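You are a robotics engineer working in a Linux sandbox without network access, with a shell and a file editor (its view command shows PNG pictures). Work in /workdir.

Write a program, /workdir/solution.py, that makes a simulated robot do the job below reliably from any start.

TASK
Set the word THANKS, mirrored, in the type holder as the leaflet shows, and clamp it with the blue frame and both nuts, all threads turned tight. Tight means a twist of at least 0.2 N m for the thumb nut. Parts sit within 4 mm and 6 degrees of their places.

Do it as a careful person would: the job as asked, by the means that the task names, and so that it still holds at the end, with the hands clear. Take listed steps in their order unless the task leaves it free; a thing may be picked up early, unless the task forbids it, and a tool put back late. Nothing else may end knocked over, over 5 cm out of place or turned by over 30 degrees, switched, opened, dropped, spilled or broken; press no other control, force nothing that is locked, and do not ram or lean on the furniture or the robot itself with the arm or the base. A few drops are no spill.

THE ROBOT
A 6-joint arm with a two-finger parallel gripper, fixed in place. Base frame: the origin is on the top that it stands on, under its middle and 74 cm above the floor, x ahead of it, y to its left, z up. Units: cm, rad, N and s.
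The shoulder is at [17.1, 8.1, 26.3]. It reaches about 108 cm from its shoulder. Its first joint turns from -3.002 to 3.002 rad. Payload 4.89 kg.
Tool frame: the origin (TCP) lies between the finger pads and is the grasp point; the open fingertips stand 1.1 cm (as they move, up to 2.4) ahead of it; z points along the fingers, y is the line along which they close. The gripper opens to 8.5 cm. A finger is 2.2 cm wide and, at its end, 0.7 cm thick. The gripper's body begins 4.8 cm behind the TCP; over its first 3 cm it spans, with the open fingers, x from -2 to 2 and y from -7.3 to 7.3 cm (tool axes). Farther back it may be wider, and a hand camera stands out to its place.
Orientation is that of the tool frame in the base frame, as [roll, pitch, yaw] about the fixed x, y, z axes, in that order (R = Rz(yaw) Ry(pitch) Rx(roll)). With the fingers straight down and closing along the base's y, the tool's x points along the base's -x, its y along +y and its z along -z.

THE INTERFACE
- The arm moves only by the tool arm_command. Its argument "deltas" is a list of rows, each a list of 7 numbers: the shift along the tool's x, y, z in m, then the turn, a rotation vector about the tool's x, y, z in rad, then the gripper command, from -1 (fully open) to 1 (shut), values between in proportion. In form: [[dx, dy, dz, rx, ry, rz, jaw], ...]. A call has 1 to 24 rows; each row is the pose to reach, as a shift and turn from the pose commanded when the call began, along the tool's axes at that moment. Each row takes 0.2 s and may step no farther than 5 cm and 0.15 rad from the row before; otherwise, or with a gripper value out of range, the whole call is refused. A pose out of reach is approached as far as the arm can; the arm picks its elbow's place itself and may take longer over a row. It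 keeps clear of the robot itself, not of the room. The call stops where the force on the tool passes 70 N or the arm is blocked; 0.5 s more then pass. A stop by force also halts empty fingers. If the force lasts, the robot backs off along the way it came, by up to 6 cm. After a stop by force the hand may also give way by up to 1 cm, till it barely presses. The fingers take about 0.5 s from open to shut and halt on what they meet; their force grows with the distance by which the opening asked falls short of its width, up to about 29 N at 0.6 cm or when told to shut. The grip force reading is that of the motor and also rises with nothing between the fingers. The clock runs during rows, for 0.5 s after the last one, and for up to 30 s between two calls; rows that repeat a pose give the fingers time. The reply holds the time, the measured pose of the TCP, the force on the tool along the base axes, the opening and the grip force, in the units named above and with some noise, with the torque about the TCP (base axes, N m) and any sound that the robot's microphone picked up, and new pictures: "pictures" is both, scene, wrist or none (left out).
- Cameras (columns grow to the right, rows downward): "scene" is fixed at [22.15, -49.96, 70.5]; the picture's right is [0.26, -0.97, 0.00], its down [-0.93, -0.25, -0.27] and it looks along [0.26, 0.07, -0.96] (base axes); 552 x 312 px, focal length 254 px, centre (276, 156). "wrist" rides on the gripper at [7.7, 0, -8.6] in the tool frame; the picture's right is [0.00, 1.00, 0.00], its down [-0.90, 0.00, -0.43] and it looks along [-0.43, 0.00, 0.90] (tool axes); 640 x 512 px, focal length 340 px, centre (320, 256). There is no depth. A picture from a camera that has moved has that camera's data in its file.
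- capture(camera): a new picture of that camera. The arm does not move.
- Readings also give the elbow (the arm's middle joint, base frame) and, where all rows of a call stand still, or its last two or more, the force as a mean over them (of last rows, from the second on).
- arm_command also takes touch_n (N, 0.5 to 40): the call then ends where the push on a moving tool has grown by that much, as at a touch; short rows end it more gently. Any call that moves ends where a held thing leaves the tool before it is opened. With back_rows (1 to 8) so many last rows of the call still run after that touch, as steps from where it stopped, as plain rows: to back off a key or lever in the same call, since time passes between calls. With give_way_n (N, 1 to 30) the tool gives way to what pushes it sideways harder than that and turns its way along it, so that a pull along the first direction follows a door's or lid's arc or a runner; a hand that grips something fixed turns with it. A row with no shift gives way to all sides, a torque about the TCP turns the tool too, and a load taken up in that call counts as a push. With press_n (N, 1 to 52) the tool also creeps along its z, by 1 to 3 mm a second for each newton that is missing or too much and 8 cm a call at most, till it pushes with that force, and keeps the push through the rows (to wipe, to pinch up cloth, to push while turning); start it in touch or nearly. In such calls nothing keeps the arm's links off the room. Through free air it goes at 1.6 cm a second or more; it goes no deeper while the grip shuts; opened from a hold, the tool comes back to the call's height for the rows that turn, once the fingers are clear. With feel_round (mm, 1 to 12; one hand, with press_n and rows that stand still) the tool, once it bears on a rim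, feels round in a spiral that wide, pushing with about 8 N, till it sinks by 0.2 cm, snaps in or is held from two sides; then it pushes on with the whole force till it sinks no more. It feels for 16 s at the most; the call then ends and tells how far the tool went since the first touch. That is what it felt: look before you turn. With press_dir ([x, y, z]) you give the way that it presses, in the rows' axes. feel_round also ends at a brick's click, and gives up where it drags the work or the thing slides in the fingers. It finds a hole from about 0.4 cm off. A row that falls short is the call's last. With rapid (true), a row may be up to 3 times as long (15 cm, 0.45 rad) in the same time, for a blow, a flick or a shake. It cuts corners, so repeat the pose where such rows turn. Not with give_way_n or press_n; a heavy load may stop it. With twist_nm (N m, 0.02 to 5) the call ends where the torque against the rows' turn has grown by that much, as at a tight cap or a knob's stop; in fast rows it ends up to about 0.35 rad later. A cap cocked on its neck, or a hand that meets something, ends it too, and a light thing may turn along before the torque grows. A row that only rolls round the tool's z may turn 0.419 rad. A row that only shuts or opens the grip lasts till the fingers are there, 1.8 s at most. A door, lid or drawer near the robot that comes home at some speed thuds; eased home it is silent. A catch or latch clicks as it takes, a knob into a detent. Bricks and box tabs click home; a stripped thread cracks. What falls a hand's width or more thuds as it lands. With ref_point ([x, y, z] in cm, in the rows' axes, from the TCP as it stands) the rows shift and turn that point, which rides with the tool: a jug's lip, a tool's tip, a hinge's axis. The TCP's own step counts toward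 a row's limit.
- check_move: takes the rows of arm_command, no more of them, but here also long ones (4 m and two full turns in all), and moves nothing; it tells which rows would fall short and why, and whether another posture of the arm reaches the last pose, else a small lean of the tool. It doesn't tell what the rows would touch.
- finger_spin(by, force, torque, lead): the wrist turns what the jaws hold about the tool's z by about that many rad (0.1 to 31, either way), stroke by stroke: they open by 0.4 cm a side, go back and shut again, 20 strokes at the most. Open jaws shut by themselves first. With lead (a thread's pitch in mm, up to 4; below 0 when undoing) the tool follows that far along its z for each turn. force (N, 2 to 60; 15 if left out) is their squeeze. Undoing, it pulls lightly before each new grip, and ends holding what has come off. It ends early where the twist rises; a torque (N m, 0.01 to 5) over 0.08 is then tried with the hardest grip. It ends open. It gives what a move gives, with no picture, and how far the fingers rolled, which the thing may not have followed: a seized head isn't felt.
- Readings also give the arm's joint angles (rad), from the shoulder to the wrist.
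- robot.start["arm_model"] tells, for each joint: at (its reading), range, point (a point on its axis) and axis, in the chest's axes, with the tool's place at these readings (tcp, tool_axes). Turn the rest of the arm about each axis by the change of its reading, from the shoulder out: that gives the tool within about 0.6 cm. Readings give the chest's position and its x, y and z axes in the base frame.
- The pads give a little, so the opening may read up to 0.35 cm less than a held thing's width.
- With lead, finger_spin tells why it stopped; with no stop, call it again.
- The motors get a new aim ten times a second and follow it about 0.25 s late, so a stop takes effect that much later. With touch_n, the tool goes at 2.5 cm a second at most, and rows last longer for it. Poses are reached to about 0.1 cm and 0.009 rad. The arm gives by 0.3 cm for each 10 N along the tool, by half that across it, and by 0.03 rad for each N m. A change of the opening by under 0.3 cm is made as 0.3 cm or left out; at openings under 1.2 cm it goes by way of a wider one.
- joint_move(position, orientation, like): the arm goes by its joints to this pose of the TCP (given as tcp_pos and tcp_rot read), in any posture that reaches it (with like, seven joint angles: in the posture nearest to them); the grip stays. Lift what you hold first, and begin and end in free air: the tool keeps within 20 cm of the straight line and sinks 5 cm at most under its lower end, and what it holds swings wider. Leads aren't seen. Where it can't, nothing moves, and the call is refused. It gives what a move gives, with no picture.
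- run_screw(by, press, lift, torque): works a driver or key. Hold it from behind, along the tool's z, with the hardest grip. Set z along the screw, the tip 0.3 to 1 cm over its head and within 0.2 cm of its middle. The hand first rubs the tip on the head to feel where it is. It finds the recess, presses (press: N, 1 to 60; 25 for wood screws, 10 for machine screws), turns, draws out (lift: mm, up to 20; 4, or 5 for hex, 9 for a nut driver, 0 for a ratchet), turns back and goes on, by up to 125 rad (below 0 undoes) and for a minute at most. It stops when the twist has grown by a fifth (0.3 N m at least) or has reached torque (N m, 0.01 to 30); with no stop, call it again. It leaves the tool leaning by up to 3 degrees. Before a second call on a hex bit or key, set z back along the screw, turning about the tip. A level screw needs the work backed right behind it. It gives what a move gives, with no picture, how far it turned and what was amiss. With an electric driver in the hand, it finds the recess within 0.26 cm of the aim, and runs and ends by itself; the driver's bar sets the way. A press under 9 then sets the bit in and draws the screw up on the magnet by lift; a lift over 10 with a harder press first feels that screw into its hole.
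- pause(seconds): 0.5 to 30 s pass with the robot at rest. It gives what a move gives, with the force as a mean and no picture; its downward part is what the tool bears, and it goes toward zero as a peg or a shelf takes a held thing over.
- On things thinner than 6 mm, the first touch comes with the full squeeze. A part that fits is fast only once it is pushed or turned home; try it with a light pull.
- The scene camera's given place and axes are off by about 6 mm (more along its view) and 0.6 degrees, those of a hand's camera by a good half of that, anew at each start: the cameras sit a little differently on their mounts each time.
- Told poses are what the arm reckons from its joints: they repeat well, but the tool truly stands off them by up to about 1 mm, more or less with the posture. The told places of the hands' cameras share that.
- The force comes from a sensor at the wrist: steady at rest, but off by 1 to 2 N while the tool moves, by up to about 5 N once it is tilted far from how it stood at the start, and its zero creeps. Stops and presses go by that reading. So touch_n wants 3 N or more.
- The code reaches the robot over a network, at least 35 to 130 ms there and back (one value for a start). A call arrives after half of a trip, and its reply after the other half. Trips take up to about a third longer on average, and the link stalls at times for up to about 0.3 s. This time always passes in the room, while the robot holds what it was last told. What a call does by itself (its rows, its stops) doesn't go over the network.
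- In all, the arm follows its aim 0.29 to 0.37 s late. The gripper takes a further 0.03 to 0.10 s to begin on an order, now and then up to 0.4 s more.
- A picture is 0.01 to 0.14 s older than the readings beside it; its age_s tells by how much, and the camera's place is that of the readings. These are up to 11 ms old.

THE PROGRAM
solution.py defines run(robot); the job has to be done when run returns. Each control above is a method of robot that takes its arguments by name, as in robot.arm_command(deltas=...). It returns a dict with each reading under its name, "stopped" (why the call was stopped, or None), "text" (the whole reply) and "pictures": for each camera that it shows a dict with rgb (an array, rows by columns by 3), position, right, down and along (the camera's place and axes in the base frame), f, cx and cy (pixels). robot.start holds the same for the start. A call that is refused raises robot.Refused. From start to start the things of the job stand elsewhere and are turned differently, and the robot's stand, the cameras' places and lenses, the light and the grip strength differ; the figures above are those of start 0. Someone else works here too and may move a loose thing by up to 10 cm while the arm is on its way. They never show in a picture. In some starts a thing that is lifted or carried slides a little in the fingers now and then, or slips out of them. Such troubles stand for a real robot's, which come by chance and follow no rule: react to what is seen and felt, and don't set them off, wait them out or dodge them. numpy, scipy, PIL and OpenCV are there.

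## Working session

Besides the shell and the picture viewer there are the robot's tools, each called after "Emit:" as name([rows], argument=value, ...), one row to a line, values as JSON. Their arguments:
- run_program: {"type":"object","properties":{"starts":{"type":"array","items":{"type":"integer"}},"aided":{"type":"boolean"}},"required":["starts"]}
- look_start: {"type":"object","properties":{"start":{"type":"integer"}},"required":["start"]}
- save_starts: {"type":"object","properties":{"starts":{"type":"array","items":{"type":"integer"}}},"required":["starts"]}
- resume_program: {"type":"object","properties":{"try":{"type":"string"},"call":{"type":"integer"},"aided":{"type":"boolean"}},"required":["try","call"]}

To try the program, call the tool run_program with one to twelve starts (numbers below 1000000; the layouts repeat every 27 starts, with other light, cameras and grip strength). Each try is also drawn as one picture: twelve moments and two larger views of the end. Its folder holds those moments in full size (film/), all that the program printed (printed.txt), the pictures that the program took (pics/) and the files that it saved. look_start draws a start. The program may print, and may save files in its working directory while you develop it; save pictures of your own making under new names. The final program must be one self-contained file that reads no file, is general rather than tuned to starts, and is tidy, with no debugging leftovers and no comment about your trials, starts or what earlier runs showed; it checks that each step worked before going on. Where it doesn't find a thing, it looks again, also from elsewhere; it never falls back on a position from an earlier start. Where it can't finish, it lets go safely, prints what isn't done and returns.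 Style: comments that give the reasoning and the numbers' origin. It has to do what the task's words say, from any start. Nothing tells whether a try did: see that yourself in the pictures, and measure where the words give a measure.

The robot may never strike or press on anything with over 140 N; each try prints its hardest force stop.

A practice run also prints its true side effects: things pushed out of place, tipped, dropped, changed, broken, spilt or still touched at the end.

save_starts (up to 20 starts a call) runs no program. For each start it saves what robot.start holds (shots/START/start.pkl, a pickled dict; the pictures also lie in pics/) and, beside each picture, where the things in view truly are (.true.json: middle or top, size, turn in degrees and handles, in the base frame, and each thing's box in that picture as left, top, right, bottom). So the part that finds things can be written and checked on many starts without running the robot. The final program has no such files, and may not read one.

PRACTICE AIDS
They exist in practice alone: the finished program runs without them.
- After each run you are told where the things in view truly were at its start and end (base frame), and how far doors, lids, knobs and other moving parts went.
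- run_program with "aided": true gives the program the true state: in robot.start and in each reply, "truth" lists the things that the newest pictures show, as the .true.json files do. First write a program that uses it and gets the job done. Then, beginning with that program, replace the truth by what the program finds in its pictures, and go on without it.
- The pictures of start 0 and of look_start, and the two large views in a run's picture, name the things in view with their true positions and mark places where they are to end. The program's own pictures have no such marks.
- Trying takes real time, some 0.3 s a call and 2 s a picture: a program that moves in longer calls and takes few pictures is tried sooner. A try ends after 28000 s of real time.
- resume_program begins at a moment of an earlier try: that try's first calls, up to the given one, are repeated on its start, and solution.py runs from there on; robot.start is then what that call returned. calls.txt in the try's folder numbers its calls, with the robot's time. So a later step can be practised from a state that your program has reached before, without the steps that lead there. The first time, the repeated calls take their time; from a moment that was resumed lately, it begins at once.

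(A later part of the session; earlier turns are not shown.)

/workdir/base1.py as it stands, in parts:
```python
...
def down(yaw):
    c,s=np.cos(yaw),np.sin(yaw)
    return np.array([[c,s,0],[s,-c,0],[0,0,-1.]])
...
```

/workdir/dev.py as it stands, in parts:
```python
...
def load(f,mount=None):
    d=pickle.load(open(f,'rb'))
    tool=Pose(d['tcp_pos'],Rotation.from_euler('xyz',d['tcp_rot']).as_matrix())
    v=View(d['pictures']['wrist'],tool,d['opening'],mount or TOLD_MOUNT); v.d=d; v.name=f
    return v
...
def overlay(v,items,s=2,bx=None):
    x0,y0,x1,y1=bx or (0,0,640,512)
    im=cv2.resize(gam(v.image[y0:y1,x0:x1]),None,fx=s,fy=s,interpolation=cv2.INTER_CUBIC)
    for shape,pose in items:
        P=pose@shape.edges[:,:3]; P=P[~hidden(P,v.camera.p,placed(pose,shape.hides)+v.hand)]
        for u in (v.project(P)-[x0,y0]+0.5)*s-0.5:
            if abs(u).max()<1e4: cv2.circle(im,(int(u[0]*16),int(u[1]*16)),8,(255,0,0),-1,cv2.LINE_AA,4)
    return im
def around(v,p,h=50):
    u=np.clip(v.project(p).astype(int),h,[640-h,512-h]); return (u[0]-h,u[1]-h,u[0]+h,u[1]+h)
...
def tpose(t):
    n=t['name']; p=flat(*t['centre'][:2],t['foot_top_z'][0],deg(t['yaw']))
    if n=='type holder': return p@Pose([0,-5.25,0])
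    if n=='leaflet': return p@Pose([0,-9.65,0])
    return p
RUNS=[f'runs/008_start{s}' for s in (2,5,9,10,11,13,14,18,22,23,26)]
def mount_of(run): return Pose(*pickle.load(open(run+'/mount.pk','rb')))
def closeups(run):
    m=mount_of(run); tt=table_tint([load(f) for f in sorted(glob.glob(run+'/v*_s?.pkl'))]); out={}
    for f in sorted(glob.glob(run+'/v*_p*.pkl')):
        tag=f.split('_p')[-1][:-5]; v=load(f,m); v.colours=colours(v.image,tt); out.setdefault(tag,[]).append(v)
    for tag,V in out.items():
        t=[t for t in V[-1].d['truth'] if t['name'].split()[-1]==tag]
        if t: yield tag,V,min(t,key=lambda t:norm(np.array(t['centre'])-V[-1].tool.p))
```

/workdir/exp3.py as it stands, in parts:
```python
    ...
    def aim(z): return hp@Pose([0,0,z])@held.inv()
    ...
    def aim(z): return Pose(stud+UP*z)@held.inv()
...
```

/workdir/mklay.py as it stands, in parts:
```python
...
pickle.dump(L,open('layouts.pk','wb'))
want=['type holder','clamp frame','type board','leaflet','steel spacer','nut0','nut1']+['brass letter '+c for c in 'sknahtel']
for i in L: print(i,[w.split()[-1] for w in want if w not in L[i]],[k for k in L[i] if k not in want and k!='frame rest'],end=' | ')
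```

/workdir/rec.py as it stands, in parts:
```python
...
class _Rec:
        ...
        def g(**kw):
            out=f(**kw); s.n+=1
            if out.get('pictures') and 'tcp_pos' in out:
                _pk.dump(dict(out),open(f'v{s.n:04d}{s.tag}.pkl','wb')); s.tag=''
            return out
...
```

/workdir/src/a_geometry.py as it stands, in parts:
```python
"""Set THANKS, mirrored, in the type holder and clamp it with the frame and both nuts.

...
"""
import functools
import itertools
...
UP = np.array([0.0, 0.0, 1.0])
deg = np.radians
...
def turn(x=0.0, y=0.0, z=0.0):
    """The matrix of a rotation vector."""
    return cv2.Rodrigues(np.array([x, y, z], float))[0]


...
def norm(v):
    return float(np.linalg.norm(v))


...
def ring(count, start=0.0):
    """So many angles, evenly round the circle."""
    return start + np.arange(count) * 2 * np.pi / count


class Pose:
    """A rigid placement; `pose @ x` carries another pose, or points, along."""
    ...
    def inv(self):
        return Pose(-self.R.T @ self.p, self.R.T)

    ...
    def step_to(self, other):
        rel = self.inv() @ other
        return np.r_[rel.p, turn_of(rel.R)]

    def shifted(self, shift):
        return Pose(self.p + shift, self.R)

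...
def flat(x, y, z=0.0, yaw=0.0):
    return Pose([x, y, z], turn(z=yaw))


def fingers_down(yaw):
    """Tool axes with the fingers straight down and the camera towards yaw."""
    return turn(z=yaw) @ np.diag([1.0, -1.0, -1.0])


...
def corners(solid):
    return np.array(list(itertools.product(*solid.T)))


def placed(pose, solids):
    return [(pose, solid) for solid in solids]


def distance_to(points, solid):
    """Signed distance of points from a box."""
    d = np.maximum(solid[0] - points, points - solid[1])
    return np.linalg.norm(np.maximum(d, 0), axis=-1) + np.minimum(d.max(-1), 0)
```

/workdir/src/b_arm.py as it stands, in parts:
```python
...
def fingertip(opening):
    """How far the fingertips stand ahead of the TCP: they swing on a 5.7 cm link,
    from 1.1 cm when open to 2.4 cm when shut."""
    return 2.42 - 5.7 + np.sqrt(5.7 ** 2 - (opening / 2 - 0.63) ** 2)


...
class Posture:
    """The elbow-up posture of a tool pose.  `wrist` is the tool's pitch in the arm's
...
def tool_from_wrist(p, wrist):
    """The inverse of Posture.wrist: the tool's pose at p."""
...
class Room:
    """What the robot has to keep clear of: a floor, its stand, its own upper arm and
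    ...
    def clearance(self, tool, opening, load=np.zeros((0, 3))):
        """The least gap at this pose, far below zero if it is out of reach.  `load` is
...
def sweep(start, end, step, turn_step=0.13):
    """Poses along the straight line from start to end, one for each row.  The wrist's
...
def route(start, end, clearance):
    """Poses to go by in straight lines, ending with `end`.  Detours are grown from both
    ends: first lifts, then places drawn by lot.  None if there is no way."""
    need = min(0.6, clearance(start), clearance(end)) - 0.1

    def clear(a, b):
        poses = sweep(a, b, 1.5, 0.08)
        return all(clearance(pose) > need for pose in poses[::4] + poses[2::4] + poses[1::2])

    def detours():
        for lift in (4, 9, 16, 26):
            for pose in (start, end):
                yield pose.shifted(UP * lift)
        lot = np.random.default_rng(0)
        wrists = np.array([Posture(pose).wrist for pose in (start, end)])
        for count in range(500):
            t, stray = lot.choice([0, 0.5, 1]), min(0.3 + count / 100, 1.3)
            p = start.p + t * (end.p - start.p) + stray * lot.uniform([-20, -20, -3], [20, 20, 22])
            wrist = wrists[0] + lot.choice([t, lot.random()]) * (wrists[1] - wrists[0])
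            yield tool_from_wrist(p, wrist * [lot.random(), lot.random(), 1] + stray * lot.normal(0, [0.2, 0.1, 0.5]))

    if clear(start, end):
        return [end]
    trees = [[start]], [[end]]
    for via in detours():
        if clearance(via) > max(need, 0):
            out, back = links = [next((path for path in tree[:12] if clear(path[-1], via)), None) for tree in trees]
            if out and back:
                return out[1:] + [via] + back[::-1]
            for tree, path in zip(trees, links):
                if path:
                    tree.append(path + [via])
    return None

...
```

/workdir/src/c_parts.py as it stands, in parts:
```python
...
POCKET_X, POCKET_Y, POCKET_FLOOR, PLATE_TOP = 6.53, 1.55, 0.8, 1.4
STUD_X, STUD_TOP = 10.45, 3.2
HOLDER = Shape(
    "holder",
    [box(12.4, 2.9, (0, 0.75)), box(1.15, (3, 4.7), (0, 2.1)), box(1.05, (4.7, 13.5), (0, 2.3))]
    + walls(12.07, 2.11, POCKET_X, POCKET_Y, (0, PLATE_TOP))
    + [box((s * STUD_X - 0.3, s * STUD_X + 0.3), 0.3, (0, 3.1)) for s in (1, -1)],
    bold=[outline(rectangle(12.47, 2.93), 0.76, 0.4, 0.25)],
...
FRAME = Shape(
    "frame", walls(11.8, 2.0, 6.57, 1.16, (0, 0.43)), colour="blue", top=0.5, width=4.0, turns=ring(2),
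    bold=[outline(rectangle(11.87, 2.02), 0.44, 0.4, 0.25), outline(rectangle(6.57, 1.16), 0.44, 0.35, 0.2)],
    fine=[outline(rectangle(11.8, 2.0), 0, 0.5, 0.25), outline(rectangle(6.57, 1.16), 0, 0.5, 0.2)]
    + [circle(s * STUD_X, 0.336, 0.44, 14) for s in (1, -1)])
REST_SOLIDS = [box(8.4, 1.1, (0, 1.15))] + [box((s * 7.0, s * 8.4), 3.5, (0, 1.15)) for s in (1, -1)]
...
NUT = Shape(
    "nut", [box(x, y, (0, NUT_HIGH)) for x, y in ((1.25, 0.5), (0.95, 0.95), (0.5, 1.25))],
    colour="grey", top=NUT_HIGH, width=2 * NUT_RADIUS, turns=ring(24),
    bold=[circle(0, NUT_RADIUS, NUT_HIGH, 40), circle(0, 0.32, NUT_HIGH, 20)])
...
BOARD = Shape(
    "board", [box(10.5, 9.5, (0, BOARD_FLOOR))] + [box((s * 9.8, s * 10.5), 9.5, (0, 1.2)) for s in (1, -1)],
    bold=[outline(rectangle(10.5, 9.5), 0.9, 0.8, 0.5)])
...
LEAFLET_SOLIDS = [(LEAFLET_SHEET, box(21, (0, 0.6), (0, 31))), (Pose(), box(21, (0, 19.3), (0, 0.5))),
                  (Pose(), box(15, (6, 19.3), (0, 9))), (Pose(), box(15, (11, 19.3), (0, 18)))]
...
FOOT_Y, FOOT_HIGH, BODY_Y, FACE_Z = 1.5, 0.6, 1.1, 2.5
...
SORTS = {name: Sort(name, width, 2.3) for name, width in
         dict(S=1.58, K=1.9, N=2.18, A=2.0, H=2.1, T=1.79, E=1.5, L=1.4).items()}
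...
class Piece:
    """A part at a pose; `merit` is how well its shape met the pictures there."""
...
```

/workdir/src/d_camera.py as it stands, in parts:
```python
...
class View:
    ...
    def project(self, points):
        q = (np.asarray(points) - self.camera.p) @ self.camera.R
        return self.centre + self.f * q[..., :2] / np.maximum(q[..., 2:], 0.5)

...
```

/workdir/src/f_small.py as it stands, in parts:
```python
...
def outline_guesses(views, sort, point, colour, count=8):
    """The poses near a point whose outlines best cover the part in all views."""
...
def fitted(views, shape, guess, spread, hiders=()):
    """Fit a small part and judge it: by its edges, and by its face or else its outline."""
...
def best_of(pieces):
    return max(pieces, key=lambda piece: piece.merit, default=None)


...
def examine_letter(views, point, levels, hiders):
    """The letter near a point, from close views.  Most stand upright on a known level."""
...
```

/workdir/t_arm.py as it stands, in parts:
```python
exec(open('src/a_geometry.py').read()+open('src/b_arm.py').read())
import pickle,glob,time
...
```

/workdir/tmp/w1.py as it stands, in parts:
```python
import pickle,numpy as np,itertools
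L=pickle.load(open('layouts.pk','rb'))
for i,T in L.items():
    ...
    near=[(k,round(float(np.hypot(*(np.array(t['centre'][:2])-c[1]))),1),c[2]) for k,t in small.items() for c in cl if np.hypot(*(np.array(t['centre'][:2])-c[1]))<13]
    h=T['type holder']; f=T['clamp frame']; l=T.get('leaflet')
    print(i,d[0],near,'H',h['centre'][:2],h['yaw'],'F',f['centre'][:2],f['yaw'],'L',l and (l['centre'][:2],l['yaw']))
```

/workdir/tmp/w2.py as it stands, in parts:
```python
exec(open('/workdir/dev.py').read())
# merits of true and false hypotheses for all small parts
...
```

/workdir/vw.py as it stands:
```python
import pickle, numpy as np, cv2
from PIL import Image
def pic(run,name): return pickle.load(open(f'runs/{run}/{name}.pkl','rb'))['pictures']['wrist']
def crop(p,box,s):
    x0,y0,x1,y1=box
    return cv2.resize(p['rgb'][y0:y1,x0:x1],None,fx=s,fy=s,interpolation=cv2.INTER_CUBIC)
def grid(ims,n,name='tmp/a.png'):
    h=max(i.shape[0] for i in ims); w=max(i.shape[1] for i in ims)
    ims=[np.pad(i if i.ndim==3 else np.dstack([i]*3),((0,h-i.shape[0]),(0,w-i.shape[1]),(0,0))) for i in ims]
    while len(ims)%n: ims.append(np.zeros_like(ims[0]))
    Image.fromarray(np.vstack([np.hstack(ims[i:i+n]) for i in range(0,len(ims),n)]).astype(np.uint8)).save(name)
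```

```bash
cd /workdir && cat > src/g_grips.py <<'EOF'


# ---------------------------------------------------------------- choosing grips

LIFT = 5.0     # a grip is approached from this far above
TRAVEL = 3.6   # hand and load travel above this height, which clears all but the leaflet
GAP = 0.15     # the least room beside a finger; neighbours count as larger by the same


class Grip:
    """The tool's pose in a part's frame.  The fingers close along the part's y turned by
    `yaw`, lean by `pitch` about that line, and end on either side of `tip`."""

    def __init__(self, tip, yaw, pitch, width, cost=0.0):
        R = fingers_down(yaw) @ turn(y=pitch)
        self.pose, self.width, self.cost = Pose(tip - R[:, 2] * fingertip(width), R), width, cost


def setting_grips(shape):
    """The grips by which a part can be set in the holder."""
    if shape is FRAME:   # 2.4 off the middle, the camera looks straight down through a stud's hole
        return [Grip([x * np.cos(yaw), 0, z], yaw, 0, shape.width, z + 0.1 * abs(x - 2.4))
                for x in (2.4, 0, -2.4) for z in (0.05, 0.2) for yaw in ring(2)]
    if shape is NUT:     # high enough to keep the fingertips off the frame
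        return [Grip([0, 0, z], yaw, 0, shape.width, z) for z in (0.45, 0.7) for yaw in ring(4)]
    # Above the foot, and shifted so that the 2.2 wide fingers stay 0.15 short of the neighbour.
    return [Grip([1.25 - shape.half, 0, z], yaw, 0, shape.width, z + 0.05 * yaw)
            for z in (0.85, 1.15, 1.4) for yaw in ring(2)]


@functools.lru_cache(None)
def moving_grips(shape):
    """All grips in which the pads cover a good part of two opposite sides."""
    if shape is FRAME:
        return []
    if shape is NUT:
        sides = [(yaw, 0.15, 0.0, shape.width) for yaw in ring(16)]
    else:   # across the body, where the pads have to miss the foot, or across the flanks
        sides = [(yaw, shape.half, FOOT_HIGH + 0.2, shape.width) for yaw in ring(2)]
        sides += [(yaw, BODY_Y, 0.0, 2 * shape.half) for yaw in ring(2, np.pi / 2)]
    grips = []
    for (yaw, half, lowest, width), pitch in itertools.product(sides, ring(24)):
        u, z = np.reshape(np.meshgrid(np.linspace(-half, half, 13), np.linspace(0, shape.top, 24)), (2, -1))
        side, R = np.c_[u * np.cos(yaw), u * np.sin(yaw), z], fingers_down(yaw) @ turn(y=pitch)
        for shift, depth in itertools.product((0, 0.4, -0.4, 0.8, -0.8), (0.8, 0.5, 0.25, 0, -0.3)):
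            tip = UP * shape.top / 2 + R @ [shift, 0, depth]
            q = (side - tip) @ R
            covered = (abs(q[:, 0]) < 1.1) & (q[:, 2] < 0)
            share = covered[z >= lowest].mean()
            if share > 0.3 and not covered[z < lowest].any():
                grips.append(Grip(tip, yaw, pitch, width, 1 - share + 0.1 * abs(shift)))
    return grips


def resting_poses(shape):
    """The ways in which a part lies still on the table, upright first."""
    turns = [np.eye(3)]
    if isinstance(shape, Sort):
        turns += [turn(y=deg(90 * s)) for s in (1, -1)] + [turn(x=deg(103 * s)) for s in (1, -1)]
    points = np.vstack([corners(solid) for solid in shape.solids])
    return [Pose(-UP * (points @ R[2]).min(), R) for R in turns]


def slant(tool):
    """The angle between the fingers and straight down."""
    return np.pi - tool.tilt


def above(tool, distance):
    """Backed out of a grip: upward, but square to the line along which the fingers close."""
    way = UP - tool.R[:, 1] * tool.R[2, 1]
    return tool.shifted(way * distance / norm(way))


def opening_for(tool, width, room):
    """An opening with which the fingers can get into and out of a grip, or None."""
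    if room.clearance(tool, width) > GAP:
        for opening in (width + 1.7, width + 0.9):
            if all(room.clearance(above(tool, d), opening) > GAP for d in (0, LIFT, 0.6, 1.3, 2.2, 3.5)):
                return opening
    return None


Plan = collections.namedtuple("Plan", "grip pose opening stop")


def plan_grip(piece, setting, room, places, crowding):
    """How to take a piece: by one of the `setting` grips if it can be, else by a grip in
    which it is put down at a better `stop`, on one of the free `places`.  The plan's pose
    is the piece's, turned as the grip needs it.  None if there is no way."""
    shape, rests = piece.shape, resting_poses(piece.shape)
    stops = [[flat(*place, 0, yaw) @ rest for place in places for yaw in ring(12)] for rest in rests]

    def cost(grip, tool):
        # Middling angles of the last joint leave room to correct the aim.
        return grip.cost + crowding(tool, grip.width) + 0.5 * max(abs(Posture(tool).wrist[2]) - 2.6, 0)

    @functools.lru_cache(None)
    def plan(pose, moves):
        if moves == 0:
            options = [(grip, pose @ flat(0, 0, 0, yaw)) for grip in setting for yaw in shape.turns]
            for grip, turned in sorted(options, key=lambda o: cost(o[0], o[1] @ o[0].pose)):
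                opening = opening_for(turned @ grip.pose, grip.width, room)
                if opening:
                    return Plan(grip, turned, opening, None)
            return None
        way_in = functools.lru_cache(None)(lambda grip: opening_for(pose @ grip.pose, grip.width, room))
        options = []
        for grip in moving_grips(shape):
            if slant(pose @ grip.pose) < deg(67):
                first = cost(grip, pose @ grip.pose) + slant(pose @ grip.pose) ** 2
                options += [(first + slant(rest @ grip.pose) ** 2, grip, ends) for rest, ends in zip(rests, stops)
                            if slant(rest @ grip.pose) < deg(67) and (moves > 1 or rest is rests[0])]
        for _, grip, ends in sorted(options, key=lambda o: o[0]):
            for stop in sorted(ends, key=lambda end: abs(Posture(end @ grip.pose).wrist[2])) if way_in(grip) else ():
                if opening_for(stop @ grip.pose, grip.width, room) and plan(stop, moves - 1):
                    return Plan(grip, pose, way_in(grip), stop)
        return None

    return plan(piece.pose, 0) or plan(piece.pose, 1) or plan(piece.pose, 2) or plan(piece.pose, 3)
EOF
sed -i 's/^import functools$/import collections\nimport functools/' src/a_geometry.py
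cat > tmp/p1.py <<'EOF'
exec(open('/workdir/dev.py').read())
L=pickle.load(open('layouts.pk','rb'))
def grown(solids,m): return [(p,b+np.array([[-m],[m]])) for p,b in solids]
def shape_of(k):
    if 'nut' in k: return NUT
    if 'spacer' in k: return SORTS['spacer']
    if 'letter' in k: return SORTS[k[-1].upper()]
    if k=='clamp frame': return FRAME
real={}
for run in RUNS:
    for tag,V,t in closeups(run):
        if t['tilt']:
            c=np.array(t['centre']); f=f'tmp/tilt{run[-2:]}.pk'
            if not os.path.exists(f):
                if tag=='spacer': p=best_of([fitted(V,SORTS[tag],g,FREELY) for g in outline_guesses(V,SORTS[tag],c,'dark')])
                else: p=examine_letter(V,c,(0,.8),[])
                pickle.dump((p.pose.p,p.pose.R),open(f,'wb'))
            real[int(run.split('start')[1]),t['name']]=Pose(*pickle.load(open(f,'rb')))
for i,T in L.items():
    t0=time.time()
    h=tpose(T['type holder']); tall=grown([(tpose(T['leaflet'])@p,b) for p,b in LEAFLET_SOLIDS],1.3) if 'leaflet' in T else []
    fixed=tall+placed(h,HOLDER.solids)+placed(tpose(T['frame rest']),REST_SOLIDS)+(placed(tpose(T['type board']),BOARD.solids) if 'type board' in T else [])
    P={k:Piece(shape_of(k),real.get((i,k)) or tpose(t)) for k,t in T.items() if shape_of(k)}
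    out=[]; edge=-POCKET_X
    for k in ['brass letter '+c for c in 'sknaht']+['steel spacer','clamp frame','nut0','nut1']:
        if k not in P: continue
        p=P.pop(k); sh=p.shape
        if isinstance(sh,Sort): seat=Pose([edge+sh.half,0,0.8]); edge+=2*sh.half
        elif sh is FRAME: seat=Pose([0,0,1.45])
        else: seat=Pose([STUD_X*(1 if k=='nut0' else -1),0,1.95])
        R0=Room(tall); setting=[g for g in setting_grips(sh) if all(R0.clearance((h@seat@g.pose).shifted(UP*d),4)>0.5 for d in (0,4))]
        room=Room(fixed+grown([s for q in P.values() for s in q.solids],GAP))
        allr=Room(fixed+[s for q in P.values() for s in q.solids])
        cand=[(x,y) for x in range(15,50,2) for y in range(-75,-20,2) if 45<np.hypot(x-6,y)<75 and distance_to((np.array([[x,y,0.3]])-allr.places)@allr.axes,allr.boxes).min()>6]
        cand.sort(key=lambda c:norm(c-h.p[:2])); places=[]
        for c in cand:
            if all(norm(np.subtract(c,q))>8 for q in places) and len(places)<3: places.append(c)
        s=k.split()[-1]+':'
        while True:
            pl=plan_grip(p,setting,room,places,lambda t,w:0)
            if pl is None: s+='FAIL(%d)'%len(setting); break
            tool=pl.pose@pl.grip.pose
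            if pl.stop is None:
                if pl.opening<pl.grip.width+1 : s+='n'
                if pl.grip.cost>min(g.cost for g in setting)+0.2: s+='h'
                break
            s+='[%s %d>%d c%.1f]'%('y' if pl.grip.width==sh.width else 'x',np.degrees(slant(tool)),np.degrees(slant(pl.stop@pl.grip.pose)),pl.grip.cost); p=Piece(sh,pl.stop)
        if not s.endswith(':'): out.append(s)
    spin=min(Room(tall).clearance(tool_from_wrist(h@[s*STUD_X,0,4.7],[0,0,r]),3.9) for s in (1,-1) for r in np.linspace(-3,3,25))
    print(i,' '.join(out),'spin %.1f'%spin,'%.0fs'%(time.time()-t0))
EOF
python3 tmp/p1.py
```

```text
0 s:[y 15>15 c0.2] a:[x 14>14 c0.6] spacer:[y 15>15 c0.2] spin 1.8 1s
1 n:[x 14>14 c0.4] h:[y 14>14 c0.3] spacer:[x 30>30 c0.4] spin 2.4 1s
2 k:FAIL(6) n:[x 15>15 c0.4] a:[y 14>14 c0.2] h:[y 14>14 c0.3] t:FAIL(6) spin 2.4 2sTraceback (most recent call last):
  File "/workdir/tmp/p1.py", line 22, in <module>
    fixed=tall+placed(h,HOLDER.solids)+placed(tpose(T['frame rest']),REST_SOLIDS)+(placed(tpose(T['type board']),BOARD.solids) if 'type board' in T else [])
                                                    ~^^^^^^^^^^^^^^
KeyError: 'frame rest'
```

```bash
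cd /workdir && sed -i "s/tpose(T\['frame rest'\])/tpose(T['clamp frame']).at_height(0)/" tmp/p1.py && python3 tmp/p1.py; python3 - <<'EOF'
import pickle
L=pickle.load(open('/workdir/layouts.pk','rb'))
for k,t in L[2].items(): print(k,t['centre'],t['yaw'],end='; ')
EOF
```

```text
0 s:[y 15>15 c0.2] a:[x 14>14 c0.6] spacer:[y 15>15 c0.2] spin 1.8 1s
1 n:[x 14>14 c0.4] h:[y 14>14 c0.3] spacer:[x 30>30 c0.4] spin 2.4 1s
2 k:FAIL(6) n:[x 15>15 c0.4] a:[y 14>14 c0.2] h:[y 14>14 c0.3] t:FAIL(6) spin 2.4 2s
3 n:[y 15>15 c0.3] h:[x 15>14 c0.4] t:[x 15>14 c0.4] spacer:[x 15>15 c0.3] nut0:[y 14>14 c0.4] spin 2.4 1s
4 s:[x 15>15 c0.4] k:[x 14>14 c0.8] n:[y 14>14 c0.3] spacer:[y 15>15 c0.2] spin 2.4 1s
5 s:[x 15>15 c0.4] k:FAIL(3) spin 2.4 0s
6  spin 2.4 0s
7 n:[y 30>30 c0.4] t:[y 15>14 c0.2] spin 2.4 0s
8 n:[x 15>15 c0.4] nut1:[y 0>0 c0.2] spin 2.4 1s
9 s:[x 10>30 c0.7] n:[y 30>30 c0.4] h:[x 15>15 c0.7] spacer:[y 14>14 c0.2] spin 2.4 1s
10 a:[y 30>30 c0.3] spacer:FAIL(6) spin 2.4 0s
11 s:[x 4>30 c0.8] h:[y 14>14 c0.3] spin 2.4 0s
12 s:[y 15>15 c0.3] n:[y 14>14 c0.3] a:[y 15>15 c0.2] spin 2.4 1s
13 n:[y 14>14 c0.3] a:[y 0>0 c0.7][y 29>59 c0.7] nut0:[y 14>14 c0.4] spin 2.2 1s
14 k:[x 40>59 c0.7] h:[y 15>14 c0.3] spin 2.4 1s
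15 n:[y 15>15 c0.3] h:[y 14>14 c0.3] spacer:[y 29>29 c0.8] spin 2.4 1s
16 nut0:[y 14>14 c0.4] spin 2.4 1s
17 s:[y 14>14 c0.2] n:[y 15>15 c0.3] spacer:FAIL(6) nut0:[y 14>14 c0.4] spin 1.2 2s
18 a:[y 0>0 c0.1] nut0:[y 14>14 c0.4] spin 2.4 1s
19 k:[y 15>15 c0.2] nut1:[y 0>0 c0.2] spin 2.4 1s
20 h:[y 45>45 c0.5] spin 2.4 0s
21 a:[y 15>15 c0.2] spin 2.4 0s
22 h:[x 15>15 c0.4] spin 2.4 0s
23 n:[y 30>30 c0.4] spacer:[x 30>30 c0.4] spin 2.4 0s
24  spin 2.4 0s
25 h:[y 14>14 c0.3] t:[x 30>30 c0.4] spin 2.4 0s
26 h:h spin 2.4 0s
type holder [29.3, -63.8, 1.6] -101.0; brass letter s [46.0, -70.8, 1.3] 51.0; brass letter k [17.6, -92.1, 1.3] 93.0; brass letter n [45.8, -84.8, 1.3] -149.0; brass letter a [12.5, -84.3, 1.3] 21.0; brass letter h [32.1, -92.6, 2.1] -28.0; brass letter t [6.4, -82.4, 1.3] 0.0; steel spacer [38.5, -85.5, 1.9] 152.0; clamp frame [35.9, -44.7, 1.5] 179.0; nut0 [32.1, -37.6, 0.7] -61.0; nut1 [35.5, -26.2, 0.7] -113.0; frame rest [35.9, -44.7, 0.6] 179.0; leaflet [-0.2, -58.0, 13.3] 91.0; nesting box lid [26.5, -11.0, 0.7] 92.0; brass letter l [27.3, -91.2, 2.1] 94.0; type board [33.7, -90.8, 0.6] 94.0; brass letter e [40.0, -90.3, 2.1] 94.0; nesting box [26.0, 5.5, 1.2] 95.0; 
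```

```bash
cd /workdir && cat > tmp/p2.py <<'EOF'
exec(open('/workdir/tmp/p1.py').read().split('for i,T in L.items():')[0])
def diag(tool,opening,named):
    po=Posture(tool)
    if not po.reachable: return 'unreach b%.2f r%.2f'%(po.bend,po.wrist[2]),-99
    r=[(Room(s).clearance(tool,opening) if n=='table' else Room(s,-50).clearance(tool,opening),n) for n,s in named.items()]
    g,n=min(r); return n,g
for i,k in ((2,'brass letter k'),(2,'brass letter t'),(5,'brass letter k'),(10,'steel spacer'),(17,'steel spacer')):
    T=L[i]; p=Piece(shape_of(k),real.get((i,k)) or tpose(T[k]))
    lp=tpose(T['leaflet'])
    named={'table':[]}
    for j,(q,b) in enumerate(LEAFLET_SOLIDS): named['leaf%d'%j]=[(lp@q,b)]
    if 'type board' in T: named['board']=placed(tpose(T['type board']),BOARD.solids)
    print(i,k,np.round(p.centre,1),'in leaflet',np.round(lp.inv()@p.centre,1),'z axis',np.round(p.pose.R[:,2],2), 'board',np.round(tpose(T['type board']).inv()@p.centre,1) if 'type board' in T else '')
    res=[]
    for g in moving_grips(p.shape)+setting_grips(p.shape):
        tool=p.pose@g.pose
        if slant(tool)>deg(67): continue
        n,gap=min((diag(above(tool,d),g.width+0.9,named) for d in (0,2,5)),key=lambda r:r[1])
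        res.append((round(gap,2),n,round(np.degrees(slant(tool))),np.round(Posture(tool).wrist,1).tolist(),round(g.width,1),round(g.cost,1)))
    res.sort(key=lambda r:-r[0]); seen=set()
    for r in res:
        if str(r[3]) not in seen and len(seen)<6: seen.add(str(r[3])); print('    ',r)
EOF
python3 tmp/p2.py
```

```text
2 brass letter k [ 17.6 -92.1   1.1] in leaflet [-34.4  -7.6   1.1] z axis [0. 0. 1.] board [-0.2 16.2  1.1]
     (np.float64(0.76), 'leaf0', 15, [-0.3, -0.0, -0.1], 2.2, np.float64(0.7))
     (np.float64(-1.96), 'leaf0', 30, [-0.5, -0.0, -0.1], 2.2, np.float64(0.6))
     (np.float64(-5.34), 'leaf0', 45, [-0.8, -0.1, -0.1], 2.2, np.float64(0.7))
     (np.float64(-7.8), 'leaf2', 60, [-1.0, -0.1, -0.0], 2.2, np.float64(0.4))
     (-99, 'unreach b0.00 r-0.07', 0, [0.0, -0.0, -0.1], 2.2, np.float64(0.1))
     (-99, 'unreach b0.00 r-0.06', 15, [0.3, 0.0, -0.1], 2.2, np.float64(0.2))
2 brass letter t [  6.4 -82.4   1.2] in leaflet [-24.5   3.5   1.1] z axis [0. 0. 1.] board [10.3 26.6  1.2]
     (np.float64(0.77), 'leaf0', 60, [0.2, 1.0, -1.3], 2.2, np.float64(0.5))
     (np.float64(0.76), 'leaf0', 45, [0.1, 0.8, 1.7], 2.2, np.float64(0.5))
     (np.float64(0.76), 'leaf0', 30, [0.0, 0.5, 1.6], 2.2, np.float64(0.5))
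     (np.float64(0.76), 'leaf0', 30, [0.0, 0.5, -1.6], 2.2, np.float64(0.5))
     (np.float64(0.76), 'leaf0', 45, [0.1, 0.8, -1.5], 2.2, np.float64(0.5))
     (np.float64(0.54), 'leaf0', 30, [-0.0, 0.5, 1.6], 2.2, np.float64(0.6))
5 brass letter k [ 28.8 -95.9   0.9] in leaflet [-48.4 -21.6   0.9] z axis [ 0.23 -0.97  0.04] board [-11.7  -4.4   0.9]
     (-99, 'unreach b0.00 r3.10', 58, [1.0, 0.1, 3.1], 2.2, np.float64(0.5))
     (-99, 'unreach b0.00 r3.07', 43, [0.7, 0.1, 3.1], 2.2, np.float64(0.5))
     (-99, 'unreach b0.00 r3.05', 28, [0.5, 0.1, 3.0], 2.2, np.float64(0.4))
     (-99, 'unreach b0.00 r3.03', 13, [0.2, 0.0, 3.0], 2.2, np.float64(0.6))
     (-99, 'unreach b0.00 r3.01', 2, [-0.0, 0.0, 3.0], 2.2, np.float64(0.2))
     (-99, 'unreach b0.00 r-0.13', 2, [-0.0, 0.0, -0.1], 2.2, np.float64(0.2))
10 steel spacer [ 34.4 -69.    0.5] in leaflet [-24.  -18.3   0.5] z axis [ 0.61  0.79 -0.04] board [11.5  1.1  0.5]
     (np.float64(-0.14), 'board', 48, [-0.4, 0.7, 0.9], 2.2, np.float64(0.5))
     (np.float64(-0.14), 'board', 3, [-0.0, 0.1, 0.9], 2.2, np.float64(0.2))
     (np.float64(-0.14), 'board', 3, [-0.0, 0.1, -2.2], 2.2, np.float64(0.2))
     (np.float64(-0.14), 'board', 48, [-0.4, 0.7, -2.2], 2.2, np.float64(0.5))
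     (np.float64(-0.18), 'board', 18, [-0.1, 0.3, 0.9], 2.2, np.float64(0.5))
     (np.float64(-0.18), 'board', 18, [-0.1, 0.3, -2.2], 2.2, np.float64(0.5))
17 steel spacer [  2.6 -86.3   1. ] in leaflet [-41.1   8.6   1. ] z axis [0. 0. 1.] board 
     (np.float64(1.27), 'leaf0', 15, [0.2, 0.2, 2.2], 2.2, np.float64(0.6))
     (np.float64(1.27), 'leaf0', 15, [0.2, 0.2, -0.9], 2.2, np.float64(0.6))
     (np.float64(-0.87), 'leaf0', 15, [0.2, -0.1, 0.5], 1.2, np.float64(0.8))
     (np.float64(-0.87), 'leaf0', 15, [0.2, -0.1, -2.6], 1.2, np.float64(0.8))
     (np.float64(-1.18), 'leaf0', 0, [0.0, -0.0, 2.1], 2.2, np.float64(0.7))
     (np.float64(-1.18), 'leaf0', 0, [0.0, -0.0, -1.0], 2.2, np.float64(0.7))
```

```bash
cd /workdir && python3 - <<'EOF'
s=open('src/g_grips.py').read()
a=s.index('    if shape is NUT:\n        sides'); b=s.index('def resting_poses')
s=s[:a]+'''    # A pair of sides: the closing line's yaw, their half length, their heights, the width between.
    if shape is NUT:
        sides = [(yaw, 0.15, 0, shape.top, shape.width) for yaw in ring(12)]
    else:   # across the body, where the pads have to miss the foot; across the foot; across the flanks
        sides = [(yaw, shape.half, FOOT_HIGH + 0.2, shape.top, 2 * BODY_Y) for yaw in ring(2)]
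        sides += [(yaw, shape.half, 0, FOOT_HIGH, 2 * FOOT_Y) for yaw in ring(2)]
        sides += [(yaw, BODY_Y, 0, shape.top, 2 * shape.half) for yaw in ring(2, np.pi / 2)]
    grips = []
    for (yaw, half, low, high, width), pitch in itertools.product(sides, ring(48)):
        u, z = np.reshape(np.meshgrid(np.linspace(-half, half, 13), np.linspace(0, high, 24)), (2, -1))
        side, R = np.c_[u * np.cos(yaw), u * np.sin(yaw), z], fingers_down(yaw) @ turn(y=pitch)
        whole = 2 * half * (high - low) if shape is not NUT else 3.0
        for shift, depth in itertools.product((0, 0.4, -0.4, 0.8, -0.8, 1.2, -1.2), (0.7, 0.35, 0, -0.3)):
            tip = UP * (low + high) / 2 + R @ [shift, 0, depth]
            q = (side - tip) @ R
            covered = (abs(q[:, 0]) < 1.1) & (q[:, 2] < 0)
            area = whole * covered[z >= low].mean()
            if area > min(0.3 * whole + 0.3, 1.0) and not covered[z < low].any():
                grips.append(Grip(tip, yaw, pitch, width, 0.8 / area + 0.1 * abs(shift)))
    return grips


'''+s[b:]
open('src/g_grips.py','w').write(s)

s=open('src/b_arm.py').read()
s=s.replace('''    need = min(0.6, clearance(start), clearance(end)) - 0.1

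    def clear(a, b):
        poses = sweep(a, b, 1.5, 0.08)
        return all(clearance(pose) > need for pose in poses[::4] + poses[2::4] + poses[1::2])
''','''    ends = [(pose, max(0.7 - clearance(pose), 0)) for pose in (start, end)]

    def free(pose):
        # 0.5 has to be left; near an end that has less, that much less.
        excuses = [lack * (1 - np.linalg.norm(near.step_to(pose) * [1, 1, 1, 6, 6, 6]) / 14) for near, lack in ends]
        return clearance(pose) + np.clip(max(excuses), 0, 6) > 0.5

    def clear(a, b):
        poses = sweep(a, b, 1.5, 0.08)
        return all(free(pose) for pose in poses[::4] + poses[2::4] + poses[1::2])
''')
s=s.replace("if clearance(via) > max(need, 0):","if free(via):")
open('src/b_arm.py','w').write(s)

s=open('tmp/p1.py').read()
s=s.replace('''            pl=plan_grip(p,setting,room,places,lambda t,w:0)
''','''            pl=plan_grip(p,setting,room,places,lambda t,w:0)
            if pl is None: s+='TIGHT'; pl=plan_grip(p,setting,Room(grown(tall,-0.8)+fixed[len(tall):]+grown([s for q in P.values() for s in q.solids],GAP)),places,lambda t,w:0)
''').replace("'y' if pl.grip.width==sh.width else 'x'","'y' if pl.grip.width==sh.width else 'f' if pl.grip.width==3 else 'x'")
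s=s.replace("""            if pl.stop is None:
""","""            tr=Room(fixed+[s for q in P.values() for s in q.solids],TRAVEL); t1=time.time()
            to=above(pl.stop@pl.grip.pose,LIFT) if pl.stop else (h@seat@pl.grip.pose).shifted(UP*3.5)
            for a,b in ((last,above(tool,LIFT)),(above(tool,LIFT),to)):
                w=route(a,b,lambda t:tr.clearance(t,pl.opening))
                if w is None or len(w)>1: s+='<%s %.0fs>'%(w and len(w),time.time()-t1)
            last=to
            if pl.stop is None:
""").replace("out=[]; edge","last=tool_from_wrist(h.p+UP*14,[0,0,0]); out=[]; edge")
open('tmp/p1.py','w').write(s)
EOF
python3 tmp/p1.py
```

```text
0 s:[x 15>14 c0.2] a:[x 14>14 c0.3] spacer:[x 7>7 c0.2] spin 1.8 3s
1 n:[x 14>14 c0.2] h:[y 7>7 c0.3] spacer:[x 30>30 c0.3] spin 2.4 3s
2 k:[y 7>7 c0.4] n:[x 7>7 c0.2] a:[y 14>14 c0.4] h:[x 14>14 c0.2] t:TIGHT<2 0s><2 0s>[y 29>29 c0.6] spin 2.4 7s
3 n:[x 14>14 c0.2] h:[x 7>7 c0.2] t:[x 7>7 c0.2] spacer:[x 7>7 c0.3] nut0:[y 14>14 c0.4] spin 2.4 4s
4 s:[x 7>7 c0.2] k:[x 14>14 c0.6] n:[x 7>7 c0.2] spacer:[x 22>22 c0.3] spin 2.4 3s
5 s:[x 7>7 c0.2] k:[y 24>22 c0.5][y 52>37 c0.6] spin 2.4 2s
6  spin 2.4 1s
7 n:[y 22>22 c0.3] t:[x 7>7 c0.3] spin 2.4 1s
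8 n:[x 15>15 c0.2] nut1:[y 7>7 c0.4] spin 2.4 2s
9 s:[x 10>30 c0.5] n:[y 22>22 c0.3] h:[x 15>15 c0.5] spacer:[x 7>7 c0.2] spin 2.4 2s
10 a:[y 22>22 c0.5] spacer:TIGHTFAIL(6) spin 2.4 3s
11 s:[x 12>37 c0.4] h:[y 14>14 c0.3] spin 2.4 2s
12 s:[y 7>7 c0.5] n:[y 7>7 c0.3] a:[y 15>15 c0.4] spin 2.4 2s
13 n:[x 7>7 c0.2] a:[y 0>0 c0.5][y 29>59 c0.6] nut0:[y 14>14 c0.4] spin 2.2 3s
14 k:[x 40>59 c0.5] h:[x 7>7 c0.2] spin 2.4 2s
15 n:[y 7>7 c0.3] h:[y 7>7 c0.3] spacer:<2 0s>[y 37>37 c0.7] spin 2.4 2s
16 nut0:[y 14>14 c0.4] spin 2.4 2s
17 s:[x 7>7 c0.2] n:[y 15>15 c0.3] spacer:TIGHT<2 0s>[y 14>14 c0.7] nut0:<2 0s>[y 14>14 c0.4] spin 1.2 6s
18 a:[x 0>0 c0.2] nut0:[y 14>14 c0.4] spin 2.4 2s
19 k:[x 7>7 c0.2] nut1:[y 7>7 c0.4] spin 2.4 2s
20 h:[y 37>37 c0.4] spin 2.4 1s
21 a:[y 15>15 c0.4] spin 2.4 1s
22 h:[x 7>7 c0.3] spin 2.4 1s
23 n:[y 22>22 c0.3] spacer:[x 22>22 c0.3] spin 2.4 2s
24  spin 2.4 1s
25 h:[x 14>14 c0.3] t:[x 22>22 c0.3] spin 2.4 2s
26 h:h spin 2.4 1s
```

```bash
cd /workdir && cat > tmp/p3.py <<'EOF'
exec(open('/workdir/tmp/p1.py').read().split('for i,T in L.items():')[0])
ims=[]
for i,tag,k in ((10,'spacer','steel spacer'),(14,'k','brass letter k'),(5,'k','brass letter k'),(13,'a','brass letter a')):
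    T=L[i]; b=tpose(T['type board']); p=real[i,k]
    print(i,np.round((b.inv()@p).p,2),np.round((b.inv()@p).R,2).tolist(),T[k]['centre'],T['type board']['centre'])
    for tg,V,t in closeups(f'runs/008_start{i}'):
        if tg==tag:
            for v in V: ims.append(overlay(v,[(shape_of(k),p),(BOARD,b)],3,around(v,t['centre'],65)))
grid(ims,4)
EOF
python3 tmp/p3.py
```

```text
10 [10.71  1.77  0.59] [[-0.02, 0.61, 0.79], [0.05, 0.79, -0.61], [-1.0, 0.03, -0.04]] [34.4, -69.0, 0.6] [35.5, -80.5, 0.6]
14 [-10.1   -5.16   0.58] [[-0.36, 0.85, -0.39], [-0.91, -0.4, -0.04], [-0.19, 0.35, 0.92]] [40.8, -91.1, 1.7] [35.5, -80.5, 0.6]
5 [-10.61  -4.22   0.89] [[-0.04, 0.16, -0.99], [0.01, -0.99, -0.16], [-1.0, -0.01, 0.04]] [28.9, -95.9, 1.0] [23.6, -84.5, 0.6]
13 [10.34  6.3   0.9 ] [[0.01, -0.24, 0.97], [0.01, 0.97, 0.24], [-1.0, 0.01, 0.01]] [26.9, -53.4, 1.0] [33.5, -65.1, 0.6]
```

View /workdir/tmp/a.png

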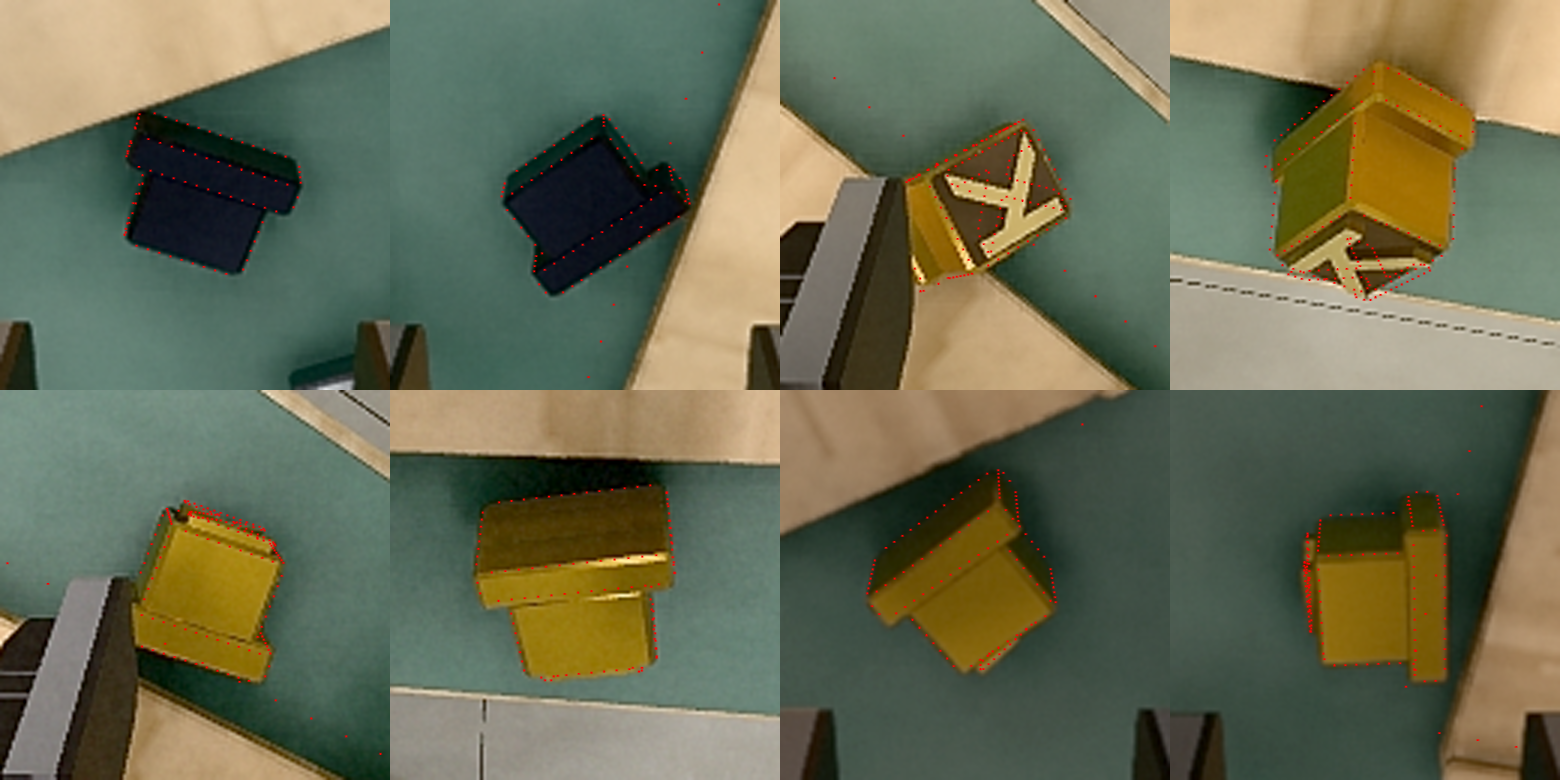

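```bash
cd /workdir && cat > tmp/p4.py <<'EOF'
exec(open('/workdir/dev.py').read())
L=pickle.load(open('layouts.pk','rb'))
print([(i,T['type board']['size'],T['type board']['yaw']) for i,T in L.items() if 'type board' in T])
ims=[]
for i in (10,2,14):
    run=f'runs/008_start{i}'; m=mount_of(run); V=[load(f,m) for f in sorted(glob.glob(run+'/v*_s?.pkl'))]
    b=tpose(L[i]['type board'])
    V.sort(key=lambda v:norm(v.project(b.p)-[320,200]))
    for v in V[:2]: ims.append(overlay(v,[(BOARD,b)],2,around(v,b.p,130)))
grid(ims,3)
EOF
python3 tmp/p4.py
```

```text
[(0, [19.0, 21.0, 1.2], 90.0), (2, [19.0, 21.0, 1.2], 94.0), (4, [19.0, 21.0, 1.2], 89.0), (5, [19.0, 21.0, 1.2], 94.0), (9, [19.0, 21.0, 1.2], 90.0), (10, [19.0, 21.0, 1.2], 90.0), (11, [19.0, 21.0, 1.2], 90.0), (12, [19.0, 21.0, 1.2], 90.0), (13, [19.0, 21.0, 1.2], 90.0), (14, [19.0, 21.0, 1.2], 90.0), (18, [19.0, 21.0, 1.2], 90.0), (22, [19.0, 21.0, 1.2], 90.0), (23, [19.0, 21.0, 1.2], 90.0), (26, [19.0, 21.0, 1.2], 90.0)]
```

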